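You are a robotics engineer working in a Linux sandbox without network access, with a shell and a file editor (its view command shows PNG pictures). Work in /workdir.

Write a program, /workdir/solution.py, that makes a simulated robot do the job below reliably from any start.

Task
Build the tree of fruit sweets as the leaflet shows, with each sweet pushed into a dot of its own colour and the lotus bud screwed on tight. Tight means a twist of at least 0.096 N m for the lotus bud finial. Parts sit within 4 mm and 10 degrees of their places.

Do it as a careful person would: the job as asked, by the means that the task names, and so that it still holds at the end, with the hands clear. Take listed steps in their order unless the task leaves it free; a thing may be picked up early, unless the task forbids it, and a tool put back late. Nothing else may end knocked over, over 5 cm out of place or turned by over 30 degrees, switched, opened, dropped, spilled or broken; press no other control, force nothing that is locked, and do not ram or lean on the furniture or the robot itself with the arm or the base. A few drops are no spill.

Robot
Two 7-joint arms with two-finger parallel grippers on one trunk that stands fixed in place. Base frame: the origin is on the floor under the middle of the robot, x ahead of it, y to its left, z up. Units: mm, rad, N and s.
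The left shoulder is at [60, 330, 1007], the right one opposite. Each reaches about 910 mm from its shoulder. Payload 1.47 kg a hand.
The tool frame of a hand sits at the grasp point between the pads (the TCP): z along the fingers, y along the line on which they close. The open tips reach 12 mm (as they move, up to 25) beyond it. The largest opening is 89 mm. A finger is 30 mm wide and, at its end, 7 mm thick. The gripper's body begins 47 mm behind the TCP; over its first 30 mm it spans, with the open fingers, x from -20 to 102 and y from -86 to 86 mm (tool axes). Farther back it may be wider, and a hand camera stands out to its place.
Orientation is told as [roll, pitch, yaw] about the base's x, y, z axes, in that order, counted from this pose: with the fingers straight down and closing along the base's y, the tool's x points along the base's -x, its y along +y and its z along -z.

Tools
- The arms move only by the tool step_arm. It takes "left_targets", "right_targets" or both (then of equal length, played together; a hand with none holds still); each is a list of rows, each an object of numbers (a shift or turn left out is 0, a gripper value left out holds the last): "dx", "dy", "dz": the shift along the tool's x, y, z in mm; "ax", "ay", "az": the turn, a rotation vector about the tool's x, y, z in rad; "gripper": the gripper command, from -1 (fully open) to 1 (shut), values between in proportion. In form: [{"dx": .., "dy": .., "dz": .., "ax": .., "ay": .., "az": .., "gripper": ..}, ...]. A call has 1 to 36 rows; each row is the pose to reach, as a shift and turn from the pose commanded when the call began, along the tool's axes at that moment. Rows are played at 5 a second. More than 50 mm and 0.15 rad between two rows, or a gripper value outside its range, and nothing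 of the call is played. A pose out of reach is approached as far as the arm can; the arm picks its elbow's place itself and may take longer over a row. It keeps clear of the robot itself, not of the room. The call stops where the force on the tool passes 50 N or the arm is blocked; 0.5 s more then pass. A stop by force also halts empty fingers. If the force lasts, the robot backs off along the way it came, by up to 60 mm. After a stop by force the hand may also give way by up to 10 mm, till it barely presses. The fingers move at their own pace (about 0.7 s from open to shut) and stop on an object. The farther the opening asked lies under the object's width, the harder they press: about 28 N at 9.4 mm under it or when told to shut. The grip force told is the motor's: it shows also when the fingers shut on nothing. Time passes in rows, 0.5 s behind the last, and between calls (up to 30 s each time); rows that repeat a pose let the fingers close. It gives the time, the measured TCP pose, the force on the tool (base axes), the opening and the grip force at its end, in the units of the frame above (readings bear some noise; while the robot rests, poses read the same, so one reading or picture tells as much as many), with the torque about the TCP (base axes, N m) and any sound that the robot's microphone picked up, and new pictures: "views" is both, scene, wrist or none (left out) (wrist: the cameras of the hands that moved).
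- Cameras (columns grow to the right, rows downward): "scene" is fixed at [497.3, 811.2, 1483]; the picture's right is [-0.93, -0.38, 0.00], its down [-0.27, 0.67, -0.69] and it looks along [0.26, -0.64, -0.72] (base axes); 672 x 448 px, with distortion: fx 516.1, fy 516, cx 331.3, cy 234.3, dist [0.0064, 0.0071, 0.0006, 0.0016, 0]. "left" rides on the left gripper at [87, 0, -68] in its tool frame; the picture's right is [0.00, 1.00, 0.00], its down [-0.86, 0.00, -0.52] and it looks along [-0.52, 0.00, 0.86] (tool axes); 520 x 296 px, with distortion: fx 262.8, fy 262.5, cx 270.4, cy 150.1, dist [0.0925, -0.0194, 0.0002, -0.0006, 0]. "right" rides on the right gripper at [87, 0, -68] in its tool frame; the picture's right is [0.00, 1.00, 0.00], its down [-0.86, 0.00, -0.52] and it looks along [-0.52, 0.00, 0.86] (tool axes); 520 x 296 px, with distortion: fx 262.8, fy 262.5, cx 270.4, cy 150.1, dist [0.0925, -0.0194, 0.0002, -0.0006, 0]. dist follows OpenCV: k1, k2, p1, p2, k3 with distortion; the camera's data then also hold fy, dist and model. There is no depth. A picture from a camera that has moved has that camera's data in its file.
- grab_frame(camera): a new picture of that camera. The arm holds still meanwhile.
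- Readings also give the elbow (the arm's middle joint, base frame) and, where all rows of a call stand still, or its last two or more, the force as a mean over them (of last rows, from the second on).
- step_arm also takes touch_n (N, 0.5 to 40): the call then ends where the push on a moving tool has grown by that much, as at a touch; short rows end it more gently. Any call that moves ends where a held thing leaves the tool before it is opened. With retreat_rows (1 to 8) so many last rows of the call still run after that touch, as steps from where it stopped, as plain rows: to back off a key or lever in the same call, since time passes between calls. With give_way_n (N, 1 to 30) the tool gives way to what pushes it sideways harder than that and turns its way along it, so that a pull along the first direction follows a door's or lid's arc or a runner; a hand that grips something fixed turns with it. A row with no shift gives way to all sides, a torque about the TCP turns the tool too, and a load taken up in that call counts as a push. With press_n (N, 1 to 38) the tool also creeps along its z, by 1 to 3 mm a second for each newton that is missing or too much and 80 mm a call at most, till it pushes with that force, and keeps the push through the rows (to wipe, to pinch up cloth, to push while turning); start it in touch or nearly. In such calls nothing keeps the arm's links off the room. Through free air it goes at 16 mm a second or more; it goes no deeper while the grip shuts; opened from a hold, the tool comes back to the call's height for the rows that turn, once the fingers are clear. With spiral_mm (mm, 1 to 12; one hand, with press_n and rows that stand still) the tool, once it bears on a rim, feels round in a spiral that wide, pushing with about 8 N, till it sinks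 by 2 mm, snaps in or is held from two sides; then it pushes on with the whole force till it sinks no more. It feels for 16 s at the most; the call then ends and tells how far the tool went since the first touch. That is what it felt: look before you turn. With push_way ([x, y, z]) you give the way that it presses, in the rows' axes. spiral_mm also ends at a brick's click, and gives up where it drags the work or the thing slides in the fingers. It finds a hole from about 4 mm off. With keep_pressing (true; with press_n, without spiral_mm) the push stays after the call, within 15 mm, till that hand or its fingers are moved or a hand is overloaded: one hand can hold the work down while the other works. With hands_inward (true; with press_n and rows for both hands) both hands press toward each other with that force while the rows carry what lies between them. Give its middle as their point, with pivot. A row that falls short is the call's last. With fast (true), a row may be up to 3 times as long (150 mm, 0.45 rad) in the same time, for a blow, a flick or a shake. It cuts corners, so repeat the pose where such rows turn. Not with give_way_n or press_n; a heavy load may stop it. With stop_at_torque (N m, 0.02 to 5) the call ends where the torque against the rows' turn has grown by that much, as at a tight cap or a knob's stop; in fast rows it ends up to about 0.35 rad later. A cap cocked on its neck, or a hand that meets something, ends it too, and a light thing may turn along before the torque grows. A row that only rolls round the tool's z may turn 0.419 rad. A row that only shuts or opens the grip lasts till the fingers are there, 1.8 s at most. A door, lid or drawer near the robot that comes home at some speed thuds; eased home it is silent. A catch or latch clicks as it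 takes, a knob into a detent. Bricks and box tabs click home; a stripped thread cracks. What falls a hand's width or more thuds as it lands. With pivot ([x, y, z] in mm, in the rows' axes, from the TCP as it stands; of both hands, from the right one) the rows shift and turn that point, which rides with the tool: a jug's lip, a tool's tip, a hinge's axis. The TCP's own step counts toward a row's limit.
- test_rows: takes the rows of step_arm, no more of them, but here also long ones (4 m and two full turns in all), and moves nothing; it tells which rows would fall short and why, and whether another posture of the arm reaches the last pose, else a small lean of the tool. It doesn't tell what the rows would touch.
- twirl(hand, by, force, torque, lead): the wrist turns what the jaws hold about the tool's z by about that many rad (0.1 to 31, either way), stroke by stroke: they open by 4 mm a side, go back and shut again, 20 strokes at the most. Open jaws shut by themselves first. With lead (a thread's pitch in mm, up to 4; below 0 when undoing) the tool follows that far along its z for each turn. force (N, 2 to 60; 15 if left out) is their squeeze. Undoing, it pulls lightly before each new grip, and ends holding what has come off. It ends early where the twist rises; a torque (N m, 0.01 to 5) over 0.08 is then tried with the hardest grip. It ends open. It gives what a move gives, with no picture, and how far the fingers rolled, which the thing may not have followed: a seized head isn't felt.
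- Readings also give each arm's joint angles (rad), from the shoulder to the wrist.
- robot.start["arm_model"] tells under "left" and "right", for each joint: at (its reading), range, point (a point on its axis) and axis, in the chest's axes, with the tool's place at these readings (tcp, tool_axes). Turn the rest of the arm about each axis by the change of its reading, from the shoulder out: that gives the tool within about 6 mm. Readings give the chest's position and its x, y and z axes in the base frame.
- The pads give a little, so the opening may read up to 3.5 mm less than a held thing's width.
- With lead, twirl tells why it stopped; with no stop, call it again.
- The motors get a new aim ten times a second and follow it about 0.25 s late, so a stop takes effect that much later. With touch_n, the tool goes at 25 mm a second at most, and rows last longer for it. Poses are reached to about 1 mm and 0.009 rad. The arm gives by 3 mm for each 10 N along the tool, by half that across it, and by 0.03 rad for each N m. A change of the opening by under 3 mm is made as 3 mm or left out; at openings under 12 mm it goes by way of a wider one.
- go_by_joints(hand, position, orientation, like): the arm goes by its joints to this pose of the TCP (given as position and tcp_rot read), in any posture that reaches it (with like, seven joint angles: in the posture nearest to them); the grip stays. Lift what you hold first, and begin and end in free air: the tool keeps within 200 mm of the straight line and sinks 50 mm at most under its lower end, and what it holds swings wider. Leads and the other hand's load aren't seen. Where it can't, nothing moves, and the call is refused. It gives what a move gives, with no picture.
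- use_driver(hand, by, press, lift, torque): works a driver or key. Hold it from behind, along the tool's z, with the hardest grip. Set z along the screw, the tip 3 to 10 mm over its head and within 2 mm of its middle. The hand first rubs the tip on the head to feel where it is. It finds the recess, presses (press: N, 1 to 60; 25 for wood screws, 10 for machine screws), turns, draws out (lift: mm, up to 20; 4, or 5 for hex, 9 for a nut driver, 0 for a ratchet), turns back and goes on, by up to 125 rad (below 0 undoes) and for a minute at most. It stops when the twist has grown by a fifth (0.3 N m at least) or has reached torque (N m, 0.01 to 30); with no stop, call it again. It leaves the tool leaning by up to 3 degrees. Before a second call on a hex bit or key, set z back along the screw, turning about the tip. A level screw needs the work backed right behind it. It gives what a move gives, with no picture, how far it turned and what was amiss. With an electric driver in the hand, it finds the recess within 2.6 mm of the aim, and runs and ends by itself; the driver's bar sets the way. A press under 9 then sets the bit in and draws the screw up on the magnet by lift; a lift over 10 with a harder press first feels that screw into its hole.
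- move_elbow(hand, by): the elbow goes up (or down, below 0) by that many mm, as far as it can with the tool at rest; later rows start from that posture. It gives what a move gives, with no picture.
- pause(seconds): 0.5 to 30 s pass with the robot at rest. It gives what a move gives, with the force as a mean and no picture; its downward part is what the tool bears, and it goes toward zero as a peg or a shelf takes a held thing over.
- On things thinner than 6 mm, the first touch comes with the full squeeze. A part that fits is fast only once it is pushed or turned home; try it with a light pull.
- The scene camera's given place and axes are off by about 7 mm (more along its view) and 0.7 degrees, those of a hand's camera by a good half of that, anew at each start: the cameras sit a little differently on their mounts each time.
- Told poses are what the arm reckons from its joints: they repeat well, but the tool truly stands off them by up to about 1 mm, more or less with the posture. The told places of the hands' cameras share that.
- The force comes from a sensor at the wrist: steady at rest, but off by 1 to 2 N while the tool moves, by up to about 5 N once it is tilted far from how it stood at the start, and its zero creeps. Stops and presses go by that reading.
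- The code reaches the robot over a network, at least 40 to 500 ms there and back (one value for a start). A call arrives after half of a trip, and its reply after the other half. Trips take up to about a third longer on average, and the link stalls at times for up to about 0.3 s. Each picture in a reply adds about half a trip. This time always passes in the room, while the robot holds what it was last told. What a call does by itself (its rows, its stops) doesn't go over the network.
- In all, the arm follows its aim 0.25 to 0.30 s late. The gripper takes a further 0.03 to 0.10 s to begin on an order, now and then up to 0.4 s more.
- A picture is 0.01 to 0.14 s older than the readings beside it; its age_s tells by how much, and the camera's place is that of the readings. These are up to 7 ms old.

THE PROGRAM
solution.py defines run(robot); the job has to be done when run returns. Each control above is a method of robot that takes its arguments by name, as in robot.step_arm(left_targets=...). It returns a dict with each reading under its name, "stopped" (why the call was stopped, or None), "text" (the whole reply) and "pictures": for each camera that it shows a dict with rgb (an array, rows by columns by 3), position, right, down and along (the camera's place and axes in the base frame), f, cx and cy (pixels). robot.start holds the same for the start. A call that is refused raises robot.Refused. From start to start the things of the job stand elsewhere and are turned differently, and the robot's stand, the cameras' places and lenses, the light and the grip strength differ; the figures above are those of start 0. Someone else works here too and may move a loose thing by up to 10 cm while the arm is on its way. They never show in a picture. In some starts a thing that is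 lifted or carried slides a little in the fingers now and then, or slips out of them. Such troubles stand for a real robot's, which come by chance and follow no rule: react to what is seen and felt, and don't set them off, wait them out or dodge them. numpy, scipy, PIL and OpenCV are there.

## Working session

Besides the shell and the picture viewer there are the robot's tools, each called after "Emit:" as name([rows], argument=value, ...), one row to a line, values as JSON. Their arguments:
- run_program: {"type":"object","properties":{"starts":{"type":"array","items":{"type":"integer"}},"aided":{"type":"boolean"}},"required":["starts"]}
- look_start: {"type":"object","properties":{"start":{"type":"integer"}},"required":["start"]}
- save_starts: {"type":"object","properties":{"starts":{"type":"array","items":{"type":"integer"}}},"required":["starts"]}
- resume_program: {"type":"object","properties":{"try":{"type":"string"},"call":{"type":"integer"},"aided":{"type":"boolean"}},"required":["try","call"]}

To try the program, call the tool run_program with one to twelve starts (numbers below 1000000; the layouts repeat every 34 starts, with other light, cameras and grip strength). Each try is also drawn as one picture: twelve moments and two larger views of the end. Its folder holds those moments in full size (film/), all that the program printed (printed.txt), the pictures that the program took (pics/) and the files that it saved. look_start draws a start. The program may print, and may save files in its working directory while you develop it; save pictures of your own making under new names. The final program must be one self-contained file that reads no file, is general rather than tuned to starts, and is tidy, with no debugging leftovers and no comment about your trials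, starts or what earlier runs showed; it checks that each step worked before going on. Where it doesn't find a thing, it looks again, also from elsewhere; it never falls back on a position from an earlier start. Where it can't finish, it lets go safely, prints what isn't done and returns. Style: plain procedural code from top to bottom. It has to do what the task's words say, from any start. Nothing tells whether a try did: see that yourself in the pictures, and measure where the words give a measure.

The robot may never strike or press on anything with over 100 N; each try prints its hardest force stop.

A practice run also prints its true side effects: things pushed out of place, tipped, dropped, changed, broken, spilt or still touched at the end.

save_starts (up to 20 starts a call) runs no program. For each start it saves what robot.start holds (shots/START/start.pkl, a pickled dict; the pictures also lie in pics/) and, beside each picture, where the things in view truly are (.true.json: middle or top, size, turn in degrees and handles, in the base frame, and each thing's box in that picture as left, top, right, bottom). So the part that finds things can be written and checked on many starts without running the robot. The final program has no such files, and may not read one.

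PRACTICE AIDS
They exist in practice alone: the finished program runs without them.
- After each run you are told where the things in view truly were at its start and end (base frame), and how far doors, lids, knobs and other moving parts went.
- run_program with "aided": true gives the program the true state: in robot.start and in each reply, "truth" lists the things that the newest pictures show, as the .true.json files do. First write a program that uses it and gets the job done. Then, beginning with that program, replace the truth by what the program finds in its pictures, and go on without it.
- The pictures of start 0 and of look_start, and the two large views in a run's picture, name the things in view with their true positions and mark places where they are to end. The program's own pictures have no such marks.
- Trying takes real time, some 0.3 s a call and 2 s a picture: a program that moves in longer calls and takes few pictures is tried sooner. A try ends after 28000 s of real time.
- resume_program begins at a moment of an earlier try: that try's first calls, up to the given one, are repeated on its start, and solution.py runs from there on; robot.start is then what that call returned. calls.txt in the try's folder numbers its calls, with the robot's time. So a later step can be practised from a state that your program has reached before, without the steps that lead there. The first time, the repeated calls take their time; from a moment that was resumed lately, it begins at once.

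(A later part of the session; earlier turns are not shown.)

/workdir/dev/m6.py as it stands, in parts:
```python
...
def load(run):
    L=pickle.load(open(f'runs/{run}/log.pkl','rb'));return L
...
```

Emit:
run_program(starts=[12,13,14,15,16,17,18,19,20,21,22,23], aided=true)

```text
start 12: the program crashed; ended at 62 s after 35 calls; force stops 0; side effects: none; picture: runs/012_start12/film.png
truly, at the start (base frame, mm): gold pedestal middle [767.0, 168.0, 752.0], turned -111.0 degrees; large leaf tier middle [784.0, 444.0, 756.0], turned -80.0 degrees; mango sweet middle [600.0, -100.0, 751.0], turned -86.0 degrees; chilli sweet middle [647.0, -141.0, 754.0], turned -86.0 degrees; mango sweet middle [562.0, -191.0, 751.0], turned -86.0 degrees; chilli sweet middle [606.0, -188.0, 754.0], turned -86.0 degrees; mango sweet middle [556.0, -103.0, 751.0], turned -86.0 degrees; chilli sweet middle [653.0, -228.0, 754.0], turned -86.0 degrees; medium leaf tier middle [799.0, -15.0, 757.0], turned -97.0 degrees; orange sweet middle [597.0, -56.0, 746.0], turned -86.0 degrees; mangosteen sweet middle [644.0, -97.0, 747.0], turned -86.0 degrees; orange sweet middle [609.0, -231.0, 746.0], turned -86.0 degrees; mangosteen sweet middle [559.0, -147.0, 747.0], turned -86.0 degrees; orange sweet middle [641.0, -53.0, 746.0], turned -86.0 degrees; mangosteen sweet middle [565.0, -234.0, 747.0], turned -86.0 degrees; small leaf tier middle [579.0, 239.0, 756.0], turned -87.0 degrees
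truly, at the end (base frame, mm): gold pedestal middle [622.0, 78.0, 752.0], turned -144.0 degrees; large leaf tier middle [786.0, 444.0, 757.0], turned -82.0 degrees; mango sweet middle [600.0, -100.0, 751.0], turned -86.0 degrees; mango sweet middle [562.0, -191.0, 751.0], turned -86.0 degrees; chilli sweet middle [606.0, -188.0, 754.0], turned -86.0 degrees; mango sweet middle [556.0, -103.0, 751.0], turned -86.0 degrees; chilli sweet middle [653.0, -228.0, 754.0], turned -86.0 degrees; orange sweet middle [609.0, -231.0, 746.0], turned -86.0 degrees; mangosteen sweet middle [559.0, -147.0, 747.0], turned -86.0 degrees; mangosteen sweet middle [565.0, -234.0, 747.0], turned -86.0 degrees; small leaf tier middle [579.0, 239.0, 756.0], turned -87.0 degrees; rose apple sweet middle [650.0, -185.0, 749.0], turned -86.0 degrees; rose apple sweet middle [553.0, -59.0, 749.0], turned -86.0 degrees; rose apple sweet middle [603.0, -144.0, 749.0], turned -86.0 degrees; lotus bud finial middle [553.0, 411.0, 744.0], turned -62.0 degrees; leaflet middle [1057.0, 247.0, 853.0], turned -100.0 degrees
Traceback (most recent call last):
  File "solution.py", line 1035, in run
    print('real', round(time.time() - DEV.t0), 'calls', DEV.n); pickle.dump(LOG, open('log.pkl', 'wb'))
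                                                                ~~~~~~~~~~~^^^^^^^^^^^^^^^^^^^^^^^^^^^^
AttributeError: Can't get local object 'plan_part.<locals>.<lambda>'

start 13: the program crashed; ended at 839 s after 363 calls; force stops 0; side effects: chup bud on the floor; picture: runs/012_start13/film.png
truly, at the start (base frame, mm): gold pedestal middle [698.0, 142.0, 752.0], turned -81.0 degrees; large leaf tier middle [804.0, 391.0, 756.0], turned -88.0 degrees; mango sweet middle [624.0, -101.0, 751.0], turned -97.0 degrees; chilli sweet middle [663.0, -150.0, 754.0], turned -97.0 degrees; mango sweet middle [570.0, -183.0, 751.0], turned -97.0 degrees; chilli sweet middle [613.0, -188.0, 754.0], turned -97.0 degrees; mango sweet middle [581.0, -96.0, 751.0], turned -97.0 degrees; chilli sweet middle [652.0, -238.0, 754.0], turned -97.0 degrees; medium leaf tier middle [815.0, -97.0, 757.0], turned -76.0 degrees; orange sweet middle [630.0, -57.0, 746.0], turned -97.0 degrees; mangosteen sweet middle [668.0, -107.0, 747.0], turned -97.0 degrees; orange sweet middle [608.0, -232.0, 746.0], turned -97.0 degrees; mangosteen sweet middle [575.0, -139.0, 747.0], turned -97.0 degrees; orange sweet middle [673.0, -63.0, 746.0], turned -97.0 degrees; mangosteen sweet middle [564.0, -227.0, 747.0], turned -97.0 degrees; small leaf tier middle [612.0, 355.0, 756.0], turned -91.0 degrees
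truly, at the end (base frame, mm): gold pedestal middle [593.0, 99.0, 752.0], turned -84.0 degrees; large leaf tier middle [594.0, 98.0, 808.0], turned -85.0 degrees; mango sweet middle [560.0, 24.0, 796.0], turned -69.0 degrees; chilli sweet middle [512.0, 91.0, 800.0], turned -57.0 degrees; mango sweet middle [546.0, 165.0, 797.0], turned -93.0 degrees; chilli sweet middle [628.0, 173.0, 799.0], turned -66.0 degrees; medium leaf tier middle [594.0, 98.0, 868.0], turned -88.0 degrees; mangosteen sweet middle [549.0, 70.0, 852.0], turned -85.0 degrees; orange sweet middle [547.0, 122.0, 851.0], turned -104.0 degrees; mangosteen sweet middle [592.0, 151.0, 852.0], turned -102.0 degrees; small leaf tier middle [594.0, 98.0, 928.0], turned -90.0 degrees; rose apple sweet middle [576.0, 69.0, 914.0], turned -55.0 degrees; rose apple sweet middle [627.0, 98.0, 914.0], turned -75.0 degrees; rose apple sweet middle [577.0, 127.0, 914.0], turned -110.0 degrees
Traceback (most recent call last):
  File "solution.py", line 1035, in run
    print('real', round(time.time() - DEV.t0), 'calls', DEV.n); pickle.dump(LOG, open('log.pkl', 'wb'))
                                                                ~~~~~~~~~~~^^^^^^^^^^^^^^^^^^^^^^^^^^^^
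AttributeError: Can't get local object 'plan_part.<locals>.<lambda>'

start 14: the program crashed; ended at 839 s after 355 calls; force stops 0; side effects: none; picture: runs/012_start14/film.png
truly, at the start (base frame, mm): gold pedestal middle [709.0, 133.0, 752.0], turned -109.0 degrees; large leaf tier middle [812.0, 383.0, 756.0], turned -89.0 degrees; mango sweet middle [625.0, -48.0, 751.0], turned -102.0 degrees; chilli sweet middle [659.0, -100.0, 754.0], turned -102.0 degrees; mango sweet middle [564.0, -125.0, 751.0], turned -102.0 degrees; chilli sweet middle [607.0, -134.0, 754.0], turned -102.0 degrees; mango sweet middle [582.0, -39.0, 751.0], turned -102.0 degrees; chilli sweet middle [642.0, -186.0, 754.0], turned -102.0 degrees; medium leaf tier middle [824.0, -47.0, 757.0], turned -96.0 degrees; orange sweet middle [634.0, -5.0, 746.0], turned -102.0 degrees; mangosteen sweet middle [668.0, -57.0, 747.0], turned -102.0 degrees; orange sweet middle [598.0, -177.0, 746.0], turned -102.0 degrees; mangosteen sweet middle [573.0, -82.0, 747.0], turned -102.0 degrees; orange sweet middle [677.0, -14.0, 746.0], turned -102.0 degrees; mangosteen sweet middle [555.0, -168.0, 747.0], turned -102.0 degrees; small leaf tier middle [589.0, 351.0, 756.0], turned -77.0 degrees
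truly, at the end (base frame, mm): large leaf tier middle [573.0, 174.0, 808.0], turned -139.0 degrees; mango sweet middle [627.0, 112.0, 796.0], turned -107.0 degrees; chilli sweet middle [546.0, 97.0, 799.0], turned -66.0 degrees; mango sweet middle [601.0, 252.0, 797.0], turned -43.0 degrees; chilli sweet middle [655.0, 190.0, 799.0], turned -91.0 degrees; chilli sweet middle [520.0, 237.0, 800.0], turned -52.0 degrees; medium leaf tier middle [573.0, 174.0, 868.0], turned -22.0 degrees; mangosteen sweet middle [581.0, 122.0, 852.0], turned -64.0 degrees; orange sweet middle [532.0, 142.0, 851.0], turned -77.0 degrees; mangosteen sweet middle [615.0, 206.0, 852.0], turned -53.0 degrees; orange sweet middle [622.0, 154.0, 851.0], turned -49.0 degrees; mangosteen sweet middle [525.0, 194.0, 852.0], turned -75.0 degrees; small leaf tier middle [574.0, 174.0, 928.0], turned -143.0 degrees; rose apple sweet middle [540.0, 171.0, 914.0], turned -114.0 degrees; rose apple sweet middle [587.0, 205.0, 914.0], turned -13.0 degrees; rose apple sweet middle [594.0, 147.0, 914.0], turned -108.0 degrees
Traceback (most recent call last):
  File "solution.py", line 1035, in run
    print('real', round(time.time() - DEV.t0), 'calls', DEV.n); pickle.dump(LOG, open('log.pkl', 'wb'))
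                                                                ~~~~~~~~~~~^^^^^^^^^^^^^^^^^^^^^^^^^^^^
AttributeError: Can't get local object 'plan_part.<locals>.<lambda>'

start 15: the program crashed; ended at 403 s after 250 calls; force stops 0; side effects: none; picture: runs/012_start15/film.png
truly, at the start (base frame, mm): gold pedestal middle [742.0, 156.0, 752.0], turned -96.0 degrees; large leaf tier middle [800.0, 433.0, 756.0], turned -87.0 degrees; mango sweet middle [607.0, -70.0, 751.0], turned -90.0 degrees; chilli sweet middle [651.0, -114.0, 754.0], turned -90.0 degrees; mango sweet middle [562.0, -158.0, 751.0], turned -90.0 degrees; chilli sweet middle [606.0, -158.0, 754.0], turned -90.0 degrees; mango sweet middle [563.0, -70.0, 751.0], turned -90.0 degrees; chilli sweet middle [650.0, -202.0, 754.0], turned -90.0 degrees; medium leaf tier middle [830.0, -57.0, 757.0], turned -100.0 degrees; orange sweet middle [607.0, -26.0, 746.0], turned -90.0 degrees; mangosteen sweet middle [651.0, -70.0, 747.0], turned -90.0 degrees; orange sweet middle [606.0, -202.0, 746.0], turned -90.0 degrees; mangosteen sweet middle [563.0, -114.0, 747.0], turned -90.0 degrees; orange sweet middle [651.0, -26.0, 746.0], turned -90.0 degrees; mangosteen sweet middle [562.0, -202.0, 747.0], turned -90.0 degrees; small leaf tier middle [599.0, 338.0, 756.0], turned -79.0 degrees
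truly, at the end (base frame, mm): gold pedestal middle [585.0, 147.0, 752.0], turned -80.0 degrees; large leaf tier middle [585.0, 147.0, 808.0], turned -79.0 degrees; mango sweet middle [531.0, 209.0, 796.0], turned -103.0 degrees; chilli sweet middle [505.0, 132.0, 800.0], turned -57.0 degrees; chilli sweet middle [612.0, 224.0, 799.0], turned -69.0 degrees; mango sweet middle [666.0, 162.0, 796.0], turned -60.0 degrees; medium leaf tier middle [585.0, 148.0, 868.0], turned -79.0 degrees; orange sweet middle [625.0, 182.0, 851.0], turned -65.0 degrees; mangosteen sweet middle [635.0, 130.0, 852.0], turned -60.0 degrees; mangosteen sweet middle [575.0, 199.0, 852.0], turned -95.0 degrees; orange sweet middle [535.0, 165.0, 851.0], turned -76.0 degrees; mangosteen sweet middle [545.0, 113.0, 853.0], turned -60.0 degrees; small leaf tier middle [598.0, 312.0, 756.0], turned -79.0 degrees; rose apple sweet middle [650.0, -159.0, 749.0], turned -90.0 degrees; rose apple sweet middle [563.0, -26.0, 749.0], turned -90.0 degrees; rose apple sweet middle [606.0, -114.0, 749.0], turned -90.0 degrees
Traceback (most recent call last):
  File "solution.py", line 1035, in run
    print('real', round(time.time() - DEV.t0), 'calls', DEV.n); pickle.dump(LOG, open('log.pkl', 'wb'))
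                                                                ~~~~~~~~~~~^^^^^^^^^^^^^^^^^^^^^^^^^^^^
AttributeError: Can't get local object 'plan_part.<locals>.<lambda>'

start 16: the program crashed; ended at 718 s after 367 calls; force stops 0; side effects: none; picture: runs/012_start16/film.png
truly, at the start (base frame, mm): gold pedestal middle [758.0, 167.0, 752.0], turned -64.0 degrees; large leaf tier middle [797.0, 398.0, 756.0], turned -85.0 degrees; mango sweet middle [619.0, -27.0, 751.0], turned -88.0 degrees; chilli sweet middle [665.0, -70.0, 754.0], turned -88.0 degrees; mango sweet middle [579.0, -117.0, 751.0], turned -88.0 degrees; chilli sweet middle [623.0, -115.0, 754.0], turned -88.0 degrees; mango sweet middle [575.0, -29.0, 751.0], turned -88.0 degrees; chilli sweet middle [668.0, -158.0, 754.0], turned -88.0 degrees; medium leaf tier middle [830.0, -35.0, 757.0], turned -86.0 degrees; orange sweet middle [617.0, 16.0, 746.0], turned -88.0 degrees; mangosteen sweet middle [663.0, -26.0, 747.0], turned -88.0 degrees; orange sweet middle [624.0, -159.0, 746.0], turned -88.0 degrees; mangosteen sweet middle [577.0, -73.0, 747.0], turned -88.0 degrees; orange sweet middle [661.0, 18.0, 746.0], turned -88.0 degrees; mangosteen sweet middle [580.0, -161.0, 747.0], turned -88.0 degrees; small leaf tier middle [595.0, 300.0, 756.0], turned -89.0 degrees
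truly, at the end (base frame, mm): large leaf tier middle [592.0, 178.0, 808.0], turned -79.0 degrees; mango sweet middle [538.0, 240.0, 797.0], turned -103.0 degrees; chilli sweet middle [646.0, 116.0, 799.0], turned -60.0 degrees; mango sweet middle [673.0, 194.0, 796.0], turned -54.0 degrees; chilli sweet middle [619.0, 256.0, 799.0], turned -85.0 degrees; mango sweet middle [565.0, 101.0, 797.0], turned -63.0 degrees; chilli sweet middle [511.0, 163.0, 800.0], turned -59.0 degrees; medium leaf tier middle [592.0, 178.0, 868.0], turned -82.0 degrees; orange sweet middle [633.0, 211.0, 851.0], turned -51.0 degrees; orange sweet middle [543.0, 198.0, 851.0], turned -69.0 degrees; mangosteen sweet middle [640.0, 159.0, 852.0], turned -71.0 degrees; orange sweet middle [599.0, 126.0, 851.0], turned -113.0 degrees; mangosteen sweet middle [550.0, 146.0, 852.0], turned -68.0 degrees; small leaf tier middle [591.0, 178.0, 928.0], turned -83.0 degrees; rose apple sweet middle [578.0, 147.0, 914.0], turned -46.0 degrees; rose apple sweet middle [625.0, 182.0, 914.0], turned -61.0 degrees
Traceback (most recent call last):
  File "solution.py", line 1035, in run
    print('real', round(time.time() - DEV.t0), 'calls', DEV.n); pickle.dump(LOG, open('log.pkl', 'wb'))
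                                                                ~~~~~~~~~~~^^^^^^^^^^^^^^^^^^^^^^^^^^^^
AttributeError: Can't get local object 'plan_part.<locals>.<lambda>'

start 17: the program crashed; ended at 63 s after 35 calls; force stops 0; side effects: none; picture: runs/012_start17/film.png
truly, at the start (base frame, mm): gold pedestal middle [727.0, 105.0, 752.0], turned -84.0 degrees; large leaf tier middle [789.0, 331.0, 757.0], turned -98.0 degrees; mango sweet middle [633.0, -64.0, 751.0], turned -86.0 degrees; chilli sweet middle [680.0, -105.0, 754.0], turned -86.0 degrees; mango sweet middle [595.0, -155.0, 751.0], turned -86.0 degrees; chilli sweet middle [639.0, -152.0, 754.0], turned -86.0 degrees; mango sweet middle [589.0, -67.0, 751.0], turned -86.0 degrees; chilli sweet middle [686.0, -193.0, 754.0], turned -86.0 degrees; medium leaf tier middle [838.0, -67.0, 757.0], turned -82.0 degrees; orange sweet middle [630.0, -20.0, 746.0], turned -86.0 degrees; mangosteen sweet middle [677.0, -61.0, 747.0], turned -86.0 degrees; orange sweet middle [642.0, -196.0, 746.0], turned -86.0 degrees; mangosteen sweet middle [592.0, -111.0, 747.0], turned -86.0 degrees; orange sweet middle [674.0, -17.0, 746.0], turned -86.0 degrees; mangosteen sweet middle [598.0, -199.0, 747.0], turned -86.0 degrees; small leaf tier middle [599.0, 302.0, 756.0], turned -82.0 degrees
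truly, at the end (base frame, mm): gold pedestal middle [648.0, 146.0, 752.0], turned -78.0 degrees; large leaf tier middle [752.0, 277.0, 757.0], turned -94.0 degrees; mango sweet middle [633.0, -64.0, 751.0], turned -86.0 degrees; chilli sweet middle [680.0, -105.0, 754.0], turned -86.0 degrees; mango sweet middle [595.0, -155.0, 751.0], turned -86.0 degrees; chilli sweet middle [639.0, -152.0, 754.0], turned -86.0 degrees; mango sweet middle [589.0, -67.0, 751.0], turned -86.0 degrees; medium leaf tier middle [838.0, -67.0, 757.0], turned -82.0 degrees; orange sweet middle [630.0, -20.0, 746.0], turned -86.0 degrees; mangosteen sweet middle [677.0, -61.0, 747.0], turned -86.0 degrees; orange sweet middle [642.0, -196.0, 746.0], turned -86.0 degrees; mangosteen sweet middle [592.0, -111.0, 747.0], turned -86.0 degrees; orange sweet middle [674.0, -17.0, 746.0], turned -86.0 degrees; mangosteen sweet middle [598.0, -199.0, 747.0], turned -86.0 degrees; small leaf tier middle [599.0, 302.0, 756.0], turned -82.0 degrees; rose apple sweet middle [683.0, -149.0, 749.0], turned -86.0 degrees
Traceback (most recent call last):
  File "solution.py", line 1035, in run
    print('real', round(time.time() - DEV.t0), 'calls', DEV.n); pickle.dump(LOG, open('log.pkl', 'wb'))
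                                                                ~~~~~~~~~~~^^^^^^^^^^^^^^^^^^^^^^^^^^^^
AttributeError: Can't get local object 'plan_part.<locals>.<lambda>'

start 18: the program crashed; ended at 776 s after 363 calls; force stops 0; side effects: none; picture: runs/012_start18/film.png
truly, at the start (base frame, mm): gold pedestal middle [721.0, 158.0, 752.0], turned -57.0 degrees; large leaf tier middle [786.0, 426.0, 757.0], turned -96.0 degrees; mango sweet middle [625.0, -51.0, 751.0], turned -95.0 degrees; chilli sweet middle [666.0, -98.0, 754.0], turned -95.0 degrees; mango sweet middle [574.0, -135.0, 751.0], turned -95.0 degrees; chilli sweet middle [618.0, -139.0, 754.0], turned -95.0 degrees; mango sweet middle [582.0, -47.0, 751.0], turned -95.0 degrees; chilli sweet middle [659.0, -186.0, 754.0], turned -95.0 degrees; medium leaf tier middle [802.0, -37.0, 757.0], turned -96.0 degrees; orange sweet middle [629.0, -7.0, 746.0], turned -95.0 degrees; mangosteen sweet middle [669.0, -55.0, 747.0], turned -95.0 degrees; orange sweet middle [615.0, -183.0, 746.0], turned -95.0 degrees; mangosteen sweet middle [578.0, -91.0, 747.0], turned -95.0 degrees; orange sweet middle [673.0, -11.0, 746.0], turned -95.0 degrees; mangosteen sweet middle [571.0, -179.0, 747.0], turned -95.0 degrees; small leaf tier middle [597.0, 326.0, 756.0], turned -92.0 degrees
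truly, at the end (base frame, mm): large leaf tier middle [648.0, 171.0, 808.0], turned -78.0 degrees; mango sweet middle [623.0, 92.0, 797.0], turned -101.0 degrees; chilli sweet middle [703.0, 109.0, 799.0], turned -100.0 degrees; mango sweet middle [729.0, 187.0, 796.0], turned -53.0 degrees; chilli sweet middle [674.0, 248.0, 799.0], turned -84.0 degrees; medium leaf tier middle [648.0, 171.0, 868.0], turned -81.0 degrees; orange sweet middle [689.0, 203.0, 851.0], turned -62.0 degrees; mangosteen sweet middle [697.0, 151.0, 852.0], turned -75.0 degrees; orange sweet middle [656.0, 119.0, 851.0], turned -81.0 degrees; small leaf tier middle [648.0, 171.0, 928.0], turned -81.0 degrees; rose apple sweet middle [636.0, 139.0, 914.0], turned 13.0 degrees; rose apple sweet middle [682.0, 176.0, 914.0], turned -58.0 degrees; rose apple sweet middle [627.0, 197.0, 914.0], turned -101.0 degrees; lotus bud finial middle [648.0, 171.0, 976.0], turned -100.0 degrees
Traceback (most recent call last):
  File "solution.py", line 1035, in run
    print('real', round(time.time() - DEV.t0), 'calls', DEV.n); pickle.dump(LOG, open('log.pkl', 'wb'))
                                                                ~~~~~~~~~~~^^^^^^^^^^^^^^^^^^^^^^^^^^^^
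AttributeError: Can't get local object 'plan_part.<locals>.<lambda>'

start 19: the program crashed; ended at 751 s after 364 calls; force stops 0; side effects: none; picture: runs/012_start19/film.png
truly, at the start (base frame, mm): gold pedestal middle [749.0, 153.0, 752.0], turned -97.0 degrees; large leaf tier middle [802.0, 387.0, 756.0], turned -81.0 degrees; mango sweet middle [624.0, -116.0, 751.0], turned -88.0 degrees; chilli sweet middle [670.0, -159.0, 754.0], turned -88.0 degrees; mango sweet middle [583.0, -205.0, 751.0], turned -88.0 degrees; chilli sweet middle [627.0, -204.0, 754.0], turned -88.0 degrees; mango sweet middle [580.0, -117.0, 751.0], turned -88.0 degrees; chilli sweet middle [672.0, -247.0, 754.0], turned -88.0 degrees; medium leaf tier middle [783.0, -63.0, 757.0], turned -88.0 degrees; orange sweet middle [623.0, -72.0, 746.0], turned -88.0 degrees; mangosteen sweet middle [668.0, -115.0, 747.0], turned -88.0 degrees; orange sweet middle [628.0, -248.0, 746.0], turned -88.0 degrees; mangosteen sweet middle [582.0, -161.0, 747.0], turned -88.0 degrees; orange sweet middle [667.0, -71.0, 746.0], turned -88.0 degrees; mangosteen sweet middle [584.0, -249.0, 747.0], turned -88.0 degrees; small leaf tier middle [597.0, 364.0, 756.0], turned -70.0 degrees
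truly, at the end (base frame, mm): gold pedestal middle [602.0, 91.0, 752.0], turned -84.0 degrees; large leaf tier middle [602.0, 91.0, 808.0], turned -87.0 degrees; mango sweet middle [558.0, 160.0, 797.0], turned -56.0 degrees; chilli sweet middle [520.0, 87.0, 800.0], turned -67.0 degrees; mango sweet middle [565.0, 18.0, 797.0], turned -63.0 degrees; chilli sweet middle [640.0, 164.0, 799.0], turned -64.0 degrees; mango sweet middle [684.0, 95.0, 796.0], turned -38.0 degrees; chilli sweet middle [647.0, 22.0, 799.0], turned -70.0 degrees; medium leaf tier middle [602.0, 91.0, 868.0], turned -90.0 degrees; orange sweet middle [647.0, 117.0, 851.0], turned -50.0 degrees; orange sweet middle [557.0, 118.0, 851.0], turned -107.0 degrees; mangosteen sweet middle [602.0, 144.0, 852.0], turned -112.0 degrees; orange sweet middle [602.0, 38.0, 851.0], turned -86.0 degrees; mangosteen sweet middle [647.0, 65.0, 852.0], turned -109.0 degrees; small leaf tier middle [602.0, 91.0, 928.0], turned -89.0 degrees; rose apple sweet middle [585.0, 62.0, 914.0], turned -45.0 degrees
Traceback (most recent call last):
  File "solution.py", line 1035, in run
    print('real', round(time.time() - DEV.t0), 'calls', DEV.n); pickle.dump(LOG, open('log.pkl', 'wb'))
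                                                                ~~~~~~~~~~~^^^^^^^^^^^^^^^^^^^^^^^^^^^^
AttributeError: Can't get local object 'plan_part.<locals>.<lambda>'

start 20: the program crashed; ended at 718 s after 358 calls; force stops 0; side effects: none; picture: runs/012_start20/film.png
truly, at the start (base frame, mm): gold pedestal middle [752.0, 160.0, 752.0], turned -84.0 degrees; large leaf tier middle [772.0, 374.0, 756.0], turned -87.0 degrees; mango sweet middle [607.0, -39.0, 751.0], turned -88.0 degrees; chilli sweet middle [652.0, -82.0, 754.0], turned -88.0 degrees; mango sweet middle [565.0, -129.0, 751.0], turned -88.0 degrees; chilli sweet middle [609.0, -127.0, 754.0], turned -88.0 degrees; mango sweet middle [563.0, -41.0, 751.0], turned -88.0 degrees; chilli sweet middle [655.0, -170.0, 754.0], turned -88.0 degrees; medium leaf tier middle [792.0, -90.0, 757.0], turned -120.0 degrees; orange sweet middle [605.0, 5.0, 746.0], turned -88.0 degrees; mangosteen sweet middle [651.0, -38.0, 747.0], turned -88.0 degrees; orange sweet middle [611.0, -171.0, 746.0], turned -88.0 degrees; mangosteen sweet middle [564.0, -85.0, 747.0], turned -88.0 degrees; orange sweet middle [649.0, 6.0, 746.0], turned -88.0 degrees; mangosteen sweet middle [567.0, -173.0, 747.0], turned -88.0 degrees; small leaf tier middle [596.0, 347.0, 756.0], turned -86.0 degrees
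truly, at the end (base frame, mm): large leaf tier middle [600.0, 163.0, 808.0], turned -81.0 degrees; mango sweet middle [572.0, 86.0, 797.0], turned -56.0 degrees; chilli sweet middle [629.0, 240.0, 799.0], turned -49.0 degrees; mango sweet middle [682.0, 176.0, 796.0], turned -55.0 degrees; chilli sweet middle [653.0, 99.0, 799.0], turned -98.0 degrees; medium leaf tier middle [600.0, 163.0, 868.0], turned -83.0 degrees; orange sweet middle [642.0, 194.0, 851.0], turned -42.0 degrees; mangosteen sweet middle [648.0, 142.0, 852.0], turned -70.0 degrees; orange sweet middle [606.0, 110.0, 851.0], turned -116.0 degrees; small leaf tier middle [600.0, 163.0, 928.0], turned -84.0 degrees; rose apple sweet middle [586.0, 132.0, 914.0], turned -38.0 degrees; rose apple sweet middle [634.0, 166.0, 914.0], turned -62.0 degrees; rose apple sweet middle [580.0, 190.0, 914.0], turned -100.0 degrees; lotus bud finial middle [600.0, 163.0, 976.0], turned -130.0 degrees
Traceback (most recent call last):
  File "solution.py", line 1035, in run
    print('real', round(time.time() - DEV.t0), 'calls', DEV.n); pickle.dump(LOG, open('log.pkl', 'wb'))
                                                                ~~~~~~~~~~~^^^^^^^^^^^^^^^^^^^^^^^^^^^^
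AttributeError: Can't get local object 'plan_part.<locals>.<lambda>'

start 21: the program crashed; ended at 778 s after 348 calls; force stops 0; side effects: none; picture: runs/012_start21/film.png
truly, at the start (base frame, mm): gold pedestal middle [723.0, 158.0, 752.0], turned -106.0 degrees; large leaf tier middle [788.0, 447.0, 756.0], turned -82.0 degrees; mango sweet middle [625.0, -119.0, 751.0], turned -94.0 degrees; chilli sweet middle [665.0, -166.0, 754.0], turned -94.0 degrees; mango sweet middle [574.0, -203.0, 751.0], turned -94.0 degrees; chilli sweet middle [618.0, -207.0, 754.0], turned -94.0 degrees; mango sweet middle [581.0, -116.0, 751.0], turned -94.0 degrees; chilli sweet middle [659.0, -254.0, 754.0], turned -94.0 degrees; medium leaf tier middle [794.0, -38.0, 757.0], turned -98.0 degrees; orange sweet middle [628.0, -75.0, 746.0], turned -94.0 degrees; mangosteen sweet middle [669.0, -122.0, 747.0], turned -94.0 degrees; orange sweet middle [615.0, -251.0, 746.0], turned -94.0 degrees; mangosteen sweet middle [578.0, -160.0, 747.0], turned -94.0 degrees; orange sweet middle [672.0, -78.0, 746.0], turned -94.0 degrees; mangosteen sweet middle [571.0, -247.0, 747.0], turned -94.0 degrees; small leaf tier middle [586.0, 343.0, 756.0], turned -85.0 degrees
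truly, at the end (base frame, mm): gold pedestal middle [590.0, 94.0, 752.0], turned -144.0 degrees; large leaf tier middle [590.0, 94.0, 808.0], turned -147.0 degrees; mango sweet middle [508.0, 90.0, 797.0], turned -46.0 degrees; chilli sweet middle [553.0, 21.0, 799.0], turned -67.0 degrees; mango sweet middle [635.0, 26.0, 796.0], turned -110.0 degrees; mango sweet middle [627.0, 167.0, 797.0], turned -28.0 degrees; chilli sweet middle [672.0, 99.0, 799.0], turned -68.0 degrees; medium leaf tier middle [590.0, 94.0, 868.0], turned -30.0 degrees; mangosteen sweet middle [590.0, 41.0, 852.0], turned -74.0 degrees; orange sweet middle [635.0, 68.0, 851.0], turned -108.0 degrees; mangosteen sweet middle [635.0, 120.0, 852.0], turned -45.0 degrees; orange sweet middle [545.0, 67.0, 851.0], turned -82.0 degrees; mangosteen sweet middle [544.0, 120.0, 852.0], turned -101.0 degrees; small leaf tier middle [590.0, 94.0, 928.0], turned -151.0 degrees; rose apple sweet middle [556.0, 94.0, 914.0], turned -98.0 degrees; rose apple sweet middle [607.0, 123.0, 914.0], turned -8.0 degrees
Traceback (most recent call last):
  File "solution.py", line 1035, in run
    print('real', round(time.time() - DEV.t0), 'calls', DEV.n); pickle.dump(LOG, open('log.pkl', 'wb'))
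                                                                ~~~~~~~~~~~^^^^^^^^^^^^^^^^^^^^^^^^^^^^
AttributeError: Can't get local object 'plan_part.<locals>.<lambda>'

start 22: the program crashed; ended at 846 s after 383 calls; force stops 0; side effects: none; picture: runs/012_start22/film.png
truly, at the start (base frame, mm): gold pedestal middle [727.0, 131.0, 752.0], turned -111.0 degrees; large leaf tier middle [791.0, 411.0, 756.0], turned -93.0 degrees; mango sweet middle [592.0, -51.0, 751.0], turned -90.0 degrees; chilli sweet middle [636.0, -96.0, 754.0], turned -90.0 degrees; mango sweet middle [548.0, -139.0, 751.0], turned -90.0 degrees; chilli sweet middle [592.0, -139.0, 754.0], turned -90.0 degrees; mango sweet middle [548.0, -51.0, 751.0], turned -90.0 degrees; chilli sweet middle [636.0, -184.0, 754.0], turned -90.0 degrees; medium leaf tier middle [745.0, -52.0, 757.0], turned -90.0 degrees; orange sweet middle [592.0, -7.0, 746.0], turned -90.0 degrees; mangosteen sweet middle [636.0, -52.0, 747.0], turned -90.0 degrees; orange sweet middle [592.0, -183.0, 746.0], turned -90.0 degrees; mangosteen sweet middle [548.0, -95.0, 747.0], turned -90.0 degrees; orange sweet middle [636.0, -8.0, 746.0], turned -90.0 degrees; mangosteen sweet middle [548.0, -183.0, 747.0], turned -90.0 degrees; small leaf tier middle [595.0, 339.0, 756.0], turned -75.0 degrees
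truly, at the end (base frame, mm): large leaf tier middle [567.0, 158.0, 808.0], turned -141.0 degrees; chilli sweet middle [538.0, 82.0, 799.0], turned -65.0 degrees; mango sweet middle [597.0, 235.0, 797.0], turned -49.0 degrees; chilli sweet middle [648.0, 171.0, 799.0], turned -91.0 degrees; mango sweet middle [619.0, 94.0, 796.0], turned -68.0 degrees; medium leaf tier middle [567.0, 158.0, 868.0], turned -24.0 degrees; orange sweet middle [525.0, 127.0, 851.0], turned -64.0 degrees; mangosteen sweet middle [610.0, 189.0, 852.0], turned -40.0 degrees; orange sweet middle [615.0, 136.0, 851.0], turned -58.0 degrees; mangosteen sweet middle [573.0, 106.0, 852.0], turned -42.0 degrees; small leaf tier middle [567.0, 158.0, 928.0], turned -144.0 degrees; rose apple sweet middle [534.0, 155.0, 914.0], turned -101.0 degrees; rose apple sweet middle [581.0, 189.0, 914.0], turned 4.0 degrees; rose apple sweet middle [587.0, 132.0, 914.0], turned -91.0 degrees; lotus bud finial middle [567.0, 158.0, 976.0], turned -120.0 degrees
Traceback (most recent call last):
  File "solution.py", line 1035, in run
    print('real', round(time.time() - DEV.t0), 'calls', DEV.n); pickle.dump(LOG, open('log.pkl', 'wb'))
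                                                                ~~~~~~~~~~~^^^^^^^^^^^^^^^^^^^^^^^^^^^^
AttributeError: Can't get local object 'plan_part.<locals>.<lambda>'

start 23: the program crashed; ended at 740 s after 346 calls; force stops 0; side effects: none; picture: runs/012_start23/film.png
truly, at the start (base frame, mm): gold pedestal middle [732.0, 166.0, 752.0], turned -70.0 degrees; large leaf tier middle [805.0, 382.0, 756.0], turned -94.0 degrees; mango sweet middle [620.0, -82.0, 751.0], turned -91.0 degrees; chilli sweet middle [664.0, -127.0, 754.0], turned -91.0 degrees; mango sweet middle [575.0, -170.0, 751.0], turned -91.0 degrees; chilli sweet middle [619.0, -170.0, 754.0], turned -91.0 degrees; mango sweet middle [576.0, -82.0, 751.0], turned -91.0 degrees; chilli sweet middle [663.0, -215.0, 754.0], turned -91.0 degrees; medium leaf tier middle [830.0, -60.0, 757.0], turned -78.0 degrees; orange sweet middle [621.0, -38.0, 746.0], turned -91.0 degrees; mangosteen sweet middle [664.0, -83.0, 747.0], turned -91.0 degrees; orange sweet middle [619.0, -214.0, 746.0], turned -91.0 degrees; mangosteen sweet middle [576.0, -126.0, 747.0], turned -91.0 degrees; orange sweet middle [665.0, -39.0, 746.0], turned -91.0 degrees; mangosteen sweet middle [575.0, -214.0, 747.0], turned -91.0 degrees; small leaf tier middle [618.0, 339.0, 756.0], turned -111.0 degrees
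truly, at the end (base frame, mm): large leaf tier middle [601.0, 124.0, 808.0], turned -84.0 degrees; mango sweet middle [554.0, 191.0, 797.0], turned -109.0 degrees; chilli sweet middle [519.0, 116.0, 800.0], turned -61.0 degrees; mango sweet middle [567.0, 49.0, 797.0], turned -110.0 degrees; chilli sweet middle [649.0, 57.0, 799.0], turned -74.0 degrees; medium leaf tier middle [601.0, 124.0, 868.0], turned -87.0 degrees; orange sweet middle [603.0, 71.0, 851.0], turned -47.0 degrees; orange sweet middle [554.0, 148.0, 851.0], turned -84.0 degrees; mangosteen sweet middle [556.0, 96.0, 852.0], turned -69.0 degrees; small leaf tier middle [601.0, 124.0, 928.0], turned -88.0 degrees; rose apple sweet middle [585.0, 94.0, 914.0], turned -47.0 degrees; rose apple sweet middle [635.0, 125.0, 914.0], turned -63.0 degrees; rose apple sweet middle [583.0, 152.0, 914.0], turned -102.0 degrees; lotus bud finial middle [601.0, 124.0, 976.0], turned -127.0 degrees
Traceback (most recent call last):
  File "solution.py", line 1035, in run
    print('real', round(time.time() - DEV.t0), 'calls', DEV.n); pickle.dump(LOG, open('log.pkl', 'wb'))
                                                                ~~~~~~~~~~~^^^^^^^^^^^^^^^^^^^^^^^^^^^^
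AttributeError: Can't get local object 'plan_part.<locals>.<lambda>'
```

```bash
cd /workdir; for s in 12 13 14 15 16 17 18 19 20 21 22 23; do echo "== $s"; grep -E "^(DROP|NOT|Not|real|Trace|.*Error)|heard|out of reach|> locate|settle False|= False|left the" runs/012_start$s/dev.txt | cut -c1-190 | head -12; done
```

```text
== 12
  #34 62.0 l 15 [783.  431.9 867.2] [   0.1   13.7 -164.6] F [-0.4, -0.1, 0.1] T -0.01 w 0.0 20.8  stopped in row 4 (left hand): the held thing left the tool; the commanded pose is now the m
Not done: the large tier does not go onto its peg
real 190 calls 35
== 13
  = False [ 618. -163.  720.] -7.4 err None
> locate block real 287
  = False [744. 545. 720.] 0.0
> locate bud real 1566
  #318 512.9 l 18 [711.3 531.7 998.1] [   0.1    4.8 -162.8] F [-0.3, -0.6, 0.1] T -0.01 w 0.0 20.8  stopped in row 6 (left hand): the held thing left the tool; the commanded pose is now the
  = False [593.5  97.3 892. ] 7.8 err [ 0.5 -0.7] -0.2 foot 892.0
  #321 514.4 l 1 [711.3 531.7 998. ] [   0.1    4.7 -162.8] F [-0.1, -0.3, 0.0] T 0.0 w 46.0 0.1   heard: thud, thud, thud, thud
  #322 515.8 l 4 [ 692.5  525.7 1063. ] [   0.1    4.7 -162.8] F [-0.3, -0.4, 0.1] T -0.01 w 46.0 0.1   heard: thud
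real 2888 calls 363
== 14
real 2554 calls 355
== 15
  #249 403.1 l 14 [599.2 336.1 971.8] [  -0.2    0.  -179.2] F [-0.1, 0.0, 0.3] T -0.01 w 0.0 19.8  stopped in row 6 (left hand): the held thing left the tool; the commanded pose is now the 
Not done: the small tier does not go onto its peg
real 1200 calls 250
== 16
  = False [622.  -71.2 720. ] 1.9 err [1.4 0.3]
> locate block real 453
  = False [546. 440. 720.] 0.0
> locate bud real 1541
  = False [546. 440. 720.] 0.0
real 2263 calls 367
== 17
  #34 63.1 l 12 [703.9 215.4 867. ] [   0.1    9.4 -166.3] F [0.4, 0.4, -0.2] T -0.01 w 0.0 20.8  stopped in row 7 (left hand): the held thing left the tool; the commanded pose is now the me
Not done: the large tier does not go onto its peg
real 180 calls 35
== 18
  = False [722.7 157.6 720. ] 33.0 err [-36.3  34.6] 1.0 foot 720.0
> locate pedestal real 92
real 2496 calls 363
== 19
real 2452 calls 364
== 20
real 2228 calls 358
== 21
  = False [590.1  94.7 892. ] -53.2 err [1.1 0.7] -0.2 foot 892.0
> locate small tier real 1526
real 2405 calls 348
== 22
  #22 48.2 l 15 [615.8 150.2 814.9] [  0.    4.8 175.3] F [0.0, -0.2, -0.2] T -0.01 w 0.0 14.8  stopped in row 9 (left hand): the held thing left the tool; the commanded pose is now the meas
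  = False [615.4 150.2 720. ] -34.7 err [-30.6   7.2] -3.7 foot 720.0
> locate pedestal real 161
  #36 68.1 l 9 [611.7 149.1 816. ] [  0.    0.6 171.6] F [0.1, -0.3, 0.1] T 0.01 w 0.0 14.3  stopped in row 4 (left hand): the held thing left the tool; the commanded pose is now the measure
  #48 85.4 l 8 [585.6 155.5 813.9] [  0.    0.1 164.7] F [0.2, 0.0, 0.0] T 0.01 w 0.0 17.1  stopped in row 6 (left hand): the held thing left the tool; the commanded pose is now the measured
  = False [585.6 155.5 720. ] -45.3 err [-12.4   2.5] -1.3 foot 720.0
> locate pedestal real 258
real 2521 calls 383
== 23
real 2329 calls 346
```

```bash
cd /workdir; c(){ sed -E 's/; the commanded pose is now.*//; s/ +/ /g' | cut -c1-230; }; echo 12; grep -A12 "> stack_tier" runs/012_start12/dev.txt | c; echo 17;  grep -A12 "> stack_tier" runs/012_start17/dev.txt | c; echo 15; tail -9 runs/012_start15/dev.txt | c; echo 13;  grep -B7 -A1 "#318" runs/012_start13/dev.txt | c; echo 22; grep -E "#(19|2[0-3]|3[3-6]|4[5-8]|5[6-9]|6[0-2]) " runs/012_start22/dev.txt | c
```

```text
12
> stack_tier large tier real 142
 #27 53.1 l 12 [788.2 444.8 837.6] [ -0.1 13.9 -162.5] F [-0.3, 0.0, -0.4] T -0.01 w 62.1 0.1 
 #28 look left
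> measured_in large tier real 153
 = True [784.5 442.9 720. ] 10.0 err [ 0.5 -1.1] 0.0 foot 720.0
 #29 54.5 l 3 [788.7 444.3 816.2] [ 0. 13.9 -162.5] F [0.1, 0.3, -0.2] T -0.01 w 62.1 0.0 
 #30 57.3 l 11 [788.2 444.2 768.3] [ 0. 13.9 -162.5] F [-0.3, -0.1, 0.0] T -0.01 w 62.1 0.2 touch 
 #31 59.0 l 1 [788. 443.2 768.4] [ -0.1 13.9 -162.5] F [-0.8, 0.4, 0.1] T -0.02 w 39.6 27.8 
 #32 60.4 l 4 [788.4 443.9 780.2] [ -0.1 13.9 -162.5] F [-0.3, -0.1, -2.9] T -0.01 w 39.6 27.7 
 #33 look left [large leaf tier [784.0, 443.0, 768.0] yaw -80.0 tilt 0 foot 731.0]
 #34 62.0 l 15 [783. 431.9 867.2] [ 0.1 13.7 -164.6] F [-0.4, -0.1, 0.1] T -0.01 w 0.0 20.8 stopped in row 4 (left hand): the held thing left the tool
 #35 look left
Not done: the large tier does not go onto its peg
17
> stack_tier large tier real 121
 #27 52.2 l 9 [791.7 331.5 837.7] [ -0.3 9.4 180. ] F [0.2, 0.3, -0.3] T -0.01 w 62.0 0.0 
 #28 look left
> measured_in large tier real 133
 = True [789.2 331.2 720. ] -8.3 err [0.2 0.2] -0.3 foot 720.0
 #29 53.7 l 3 [791.2 331.4 815. ] [ -0.3 9.3 180. ] F [0.0, 0.2, -0.2] T -0.01 w 62.0 0.1 
 #30 57.3 l 11 [792.2 331.6 768.1] [ 0.3 9.1 -179.9] F [0.4, 0.5, -0.3] T -0.03 w 62.0 0.0 touch 
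 #31 59.1 l 1 [792. 331.7 767.9] [ 0.3 9. -179.9] F [0.4, 0.6, -0.4] T -0.02 w 39.6 27.8 
 #32 60.6 l 4 [792.3 331. 779.3] [ -0.2 8.9 180. ] F [0.5, 0.6, -3.3] T -0.02 w 39.6 27.6 
 #33 look left [large leaf tier [789.0, 331.0, 768.0] yaw -98.0 tilt 0 foot 731.0]
 #34 63.1 l 12 [703.9 215.4 867. ] [ 0.1 9.4 -166.3] F [0.4, 0.4, -0.2] T -0.01 w 0.0 20.8 stopped in row 7 (left hand): the held thing left the tool
 #35 look left
Not done: the large tier does not go onto its peg
15
 #244 395.7 l 3 [598.8 337.7 814.6] [ 0.1 0.1 -179.1] F [-0.2, 0.1, 0.2] T -0.01 w 46.7 0.1 
 #245 398.6 l 11 [599.5 336.9 765.7] [ 0.1 0.1 -179.1] F [0.0, -0.1, 0.1] T -0.02 w 46.7 0.1 touch 
 #246 399.8 l 1 [599.4 336.8 765.7] [ 0.1 0.1 -179.1] F [0.3, -0.1, 0.0] T 0.0 w 24.7 27.8 
 #247 401.2 l 4 [598.9 336.7 777.8] [ 0.1 0.1 -179.2] F [0.0, -0.1, -0.8] T -0.01 w 24.7 27.9 
 #248 look left [small leaf tier [599.0, 337.0, 768.0] yaw -79.0 tilt 0 foot 732.0]
 #249 403.1 l 14 [599.2 336.1 971.8] [ -0.2 0. -179.2] F [-0.1, 0.0, 0.3] T -0.01 w 0.0 19.8 stopped in row 6 (left hand): the held thing left the tool
 #250 look left
Not done: the small tier does not go onto its peg
real 1200 calls 250
13
 #313 look left
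> measured_in bud real 1580
 = True [728. 537.1 720. ] 0.0
 #314 506.6 l 3 [728.8 537.1 796.6] [ 0. 4.3 -162.8] F [-0.2, -0.6, 0.0] T 0.0 w 45.6 0.0 
 #315 509.2 l 10 [729. 537.3 753.6] [ 0. 4.7 -162.8] F [-0.1, -0.3, -0.2] T -0.01 w 45.6 0.0 touch 
 #316 510.8 l 1 [729. 537.3 753.6] [ 0. 4.7 -162.8] F [-0.1, -0.2, 0.0] T -0.01 w 28.8 27.1 
 #317 look left
 #318 512.9 l 18 [711.3 531.7 998.1] [ 0.1 4.8 -162.8] F [-0.3, -0.6, 0.1] T -0.01 w 0.0 20.8 stopped in row 6 (left hand): the held thing left the tool
 #319 look left
22
 #19 41.7 l 8 [727.7 131.2 799.3] [ 0. 4.4 -172.1] F [0.1, -0.1, 0.0] T 0.0 w 38.4 0.0 touch 
 #20 43.1 l 1 [727.6 133.3 799.6] [ -0.2 4.4 -171.4] F [-1.1, 2.4, 0.6] T 0.07 w 17.2 19.6 
 #21 45.6 l 5 [727.4 131.4 812.4] [ -0.1 4.6 -172. ] F [0.2, 0.0, -12.7] T -0.01 w 17.2 20.3 
 #22 48.2 l 15 [615.8 150.2 814.9] [ 0. 4.8 175.3] F [0.0, -0.2, -0.2] T -0.01 w 0.0 14.8 stopped in row 9 (left hand): the held thing left the tool
 #23 50.4 l 1 [614.5 150.6 812.8] [ -0.1 4.7 175.4] F [0.2, 0.0, 0.0] T 0.0 w 38.0 0.1 
 #33 63.5 l 8 [646. 142.9 798.7] [ 0. -0.1 177.9] F [0.1, -0.1, -0.1] T 0.01 w 38.4 0.0 touch 
 #34 64.9 l 1 [646.2 145.2 798.4] [ 0.2 0.2 178.4] F [0.7, 2.7, 0.0] T 0.1 w 17.2 19.3 
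 #35 66.7 l 5 [645.2 143.5 806.5] [ 0.2 0. 178.1] F [0.1, -0.1, -12.7] T 0.0 w 17.2 19.6 
 #36 68.1 l 9 [611.7 149.1 816. ] [ 0. 0.6 171.6] F [0.1, -0.3, 0.1] T 0.01 w 0.0 14.3 stopped in row 4 (left hand): the held thing left the tool
 #45 79.7 l 8 [627.6 146.8 798.3] [ 0.3 0.2 173.1] F [0.5, 0.0, 0.1] T 0.01 w 38.0 0.0 touch 
 #46 81.2 l 1 [628.1 148.8 798.3] [ 0.2 0.1 173.4] F [0.2, 2.5, 0.2] T 0.13 w 17.6 20.1 
 #47 83.2 l 5 [627.9 146.9 807.3] [ 0.1 -0.2 172.9] F [0.2, -0.3, -12.8] T 0.0 w 17.2 19.9 
 #48 85.4 l 8 [585.6 155.5 813.9] [ 0. 0.1 164.7] F [0.2, 0.0, 0.0] T 0.01 w 0.0 17.1 stopped in row 6 (left hand): the held thing left the tool
 #56 look left
 #57 96.2 l 2 [598.1 152.9 853.4] [ 0.1 0.1 165.8] F [0.1, 0.0, -0.1] T 0.0 w 37.6 0.0 
 #58 97.6 l 3 [597.8 153.5 831.1] [ 0.1 0.1 165.8] F [0.1, -0.1, 0.0] T 0.01 w 37.6 0.0 
 #59 100.0 l 8 [598.7 153.8 798.6] [ -0.3 -0.3 166.3] F [-0.1, 0.0, 0.1] T 0.01 w 37.6 0.1 touch 
 #60 101.2 l 1 [598.8 154.8 798.7] [ -0.3 -0.3 166.4] F [0.9, 2.5, 0.1] T 0.04 w 17.2 19.8 
 #61 103.0 l 5 [597.9 153.6 811.3] [ 0. 0. 165.9] F [0.0, 0.1, -13.1] T 0.02 w 17.2 20.0 
 #62 104.8 l 5 [568.2 159.5 811.7] [ -0.2 -0.1 161.7] F [0.1, -0.1, -12.9] T 0.0 w 17.2 19.9 
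```

```bash
cd /workdir; cat > dev/sl.py <<'E'
# in-hand pose from dev.txt
import re,sys,numpy as np
from scipy.spatial.transform import Rotation as R
np.set_printoptions(suppress=True,precision=1,linewidth=220)
for run in sys.argv[1:]:
    pose={};cur=None;n=0;out=[];G=[]
    for l in open(f'runs/{run}/dev.txt'):
        m=re.match(r'\s+#(\d+) ([\d.]+) (\w) \d+ \[(.*?)\] \[(.*?)\] F.* w ([\d.]+) ([\d.]+)',l)
        if m:
            pose[m[3]]=(np.array(m[4].split(),float),R.from_euler('xyz',np.array(m[5].split(),float),degrees=True).as_matrix()@np.diag([-1,1,-1.]),float(m[6]),float(m[7]))
            if float(m[7])<3: cur=None
            else: G.append(float(m[7]))
        m=re.match(r'\s+#(\d+) look (\w)',l)
        if m and m[2] in pose and pose[m[2]][3]>3:
            p,ax,w,g=pose[m[2]]
            for t in re.findall(r'\[([a-z ]+) \[(.*?)\] yaw (\S+) tilt (\S+)',l):
                rel=(np.array(t[1].split(','),float)-p)@ax
                if np.linalg.norm(rel)>36 or abs(rel[1])>9: continue
                yaw=float(t[2])-np.degrees(np.arctan2(ax[0,1],-ax[1,1]))
                if cur:
                    n+=1; dy=(yaw-cur[2]+180)%360-180
                    if np.linalg.norm(rel-cur[0])>1.9 or abs(float(t[3])-cur[1])>2 or abs(dy)>3: out.append(f'  #{m[1]} {t[0]} {rel-cur[0]} tilt {t[3]} dyaw {dy:.0f} w {cur[3]} {w}')
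                cur=(rel,float(t[3]),yaw,w)
    print(run,n,'grip',np.median(G),*out,sep='\n' if out else ' ') if not out else print(run,n,'grip',np.median(G),'\n'+'\n'.join(out))
E
python dev/sl.py 012_start{12..23}; python - <<'E'
import pickle,numpy as np
L=pickle.load(open('/workdir/runs/010_start14/log.pkl','rb'))
for i,(n,kw,r,st) in list(enumerate(L))[-26:]:
    if n=='step_arm':
        h='left' if 'left_targets' in kw else 'right'
        print(i,r['time'],h,len(kw[h+'_targets']),r[h+'_position'],r[h+'_gripper_width'],r[h+'_grasp_force'],(r['stopped'] or '')[:70])
E
```

```text
012_start12 0 grip 27.7
012_start13 15 grip 27.9 
  #138 mango sweet [-0.3 -0.5  0.4] tilt 1 dyaw -9 w 19.6 19.2
  #182 mangosteen sweet [0.5 0.6 1.9] tilt 0 dyaw 9 w 24.8 24.0
012_start14 16 grip 27.9 
  #88 chilli sweet [-1.   0.1  1.7] tilt 1 dyaw 2 w 14.5 14.5
  #104 chilli sweet [ 0.7 -0.1  0.2] tilt 1 dyaw 14 w 14.8 14.5
  #208 orange sweet [2.2 0.1 0.4] tilt 1 dyaw 0 w 22.5 22.5
012_start15 14 grip 27.9 
  #132 mango sweet [-0.3  0.3 -0.4] tilt 0 dyaw 12 w 19.8 19.4
  #162 orange sweet [-0.   0.8 -0.5] tilt 1 dyaw -16 w 22.4 22.0
012_start16 15 grip 27.9
012_start17 0 grip 27.7
012_start18 15 grip 27.9 
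  #147 mango sweet [0.1 0.2 0.4] tilt 0 dyaw 12 w 20.0 19.1
  #249 orange sweet [-0.  -0.3  0.5] tilt 0 dyaw 4 w 22.3 22.0
012_start19 15 grip 27.9 
  #219 orange sweet [ 0.2 -0.5  0.1] tilt 0 dyaw -9 w 22.4 22.0
012_start20 15 grip 27.95
012_start21 15 grip 23.9 
  #62 mango sweet [-1.5  0.   1.3] tilt 0 dyaw -1 w 19.5 19.5
012_start22 15 grip 19.9
012_start23 15 grip 28.0
47 94.0 right 15 [430.6, -449.4, 1016.6] 88.8 0.0 
48 99.3 left 18 [556.4, -119.6, 828.7] 32.5 0.0 
50 101.3 left 3 [564.7, -125.2, 808.0] 32.5 0.1 
51 104.0 left 9 [564.8, -124.6, 769.3] 32.5 0.1 
52 105.3 left 1 [564.5, -124.7, 769.4] 18.8 27.3 
54 107.5 left 4 [564.8, -125.2, 789.3] 18.5 27.7 
55 111.4 left 15 [654.9, 201.0, 884.6] 18.5 27.9 
57 113.8 left 5 [656.5, 200.8, 831.5] 18.5 28.1 
58 116.7 left 10 [655.6, 200.4, 814.4] 18.5 27.8 stopped in row 10 (left hand): the force on the tool changed by as muc
59 118.0 left 1 [655.6, 200.4, 814.3] 32.0 0.1 
60 119.6 left 4 [655.6, 200.3, 874.5] 32.0 0.0 
62 124.8 left 14 [607.8, -134.2, 831.6] 26.8 0.2 
64 126.9 left 3 [608.9, -134.6, 809.5] 26.8 0.1 
65 129.6 left 9 [609.1, -134.4, 771.1] 26.8 0.1 
66 130.9 left 1 [609.1, -134.5, 771.5] 14.5 28.1 
68 133.1 left 4 [609.2, -134.5, 791.3] 14.5 27.9 
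69 136.6 left 16 [599.6, 247.6, 905.6] 0.0 22.6 stopped in row 13 (left hand): the held thing left the tool; the comma
```

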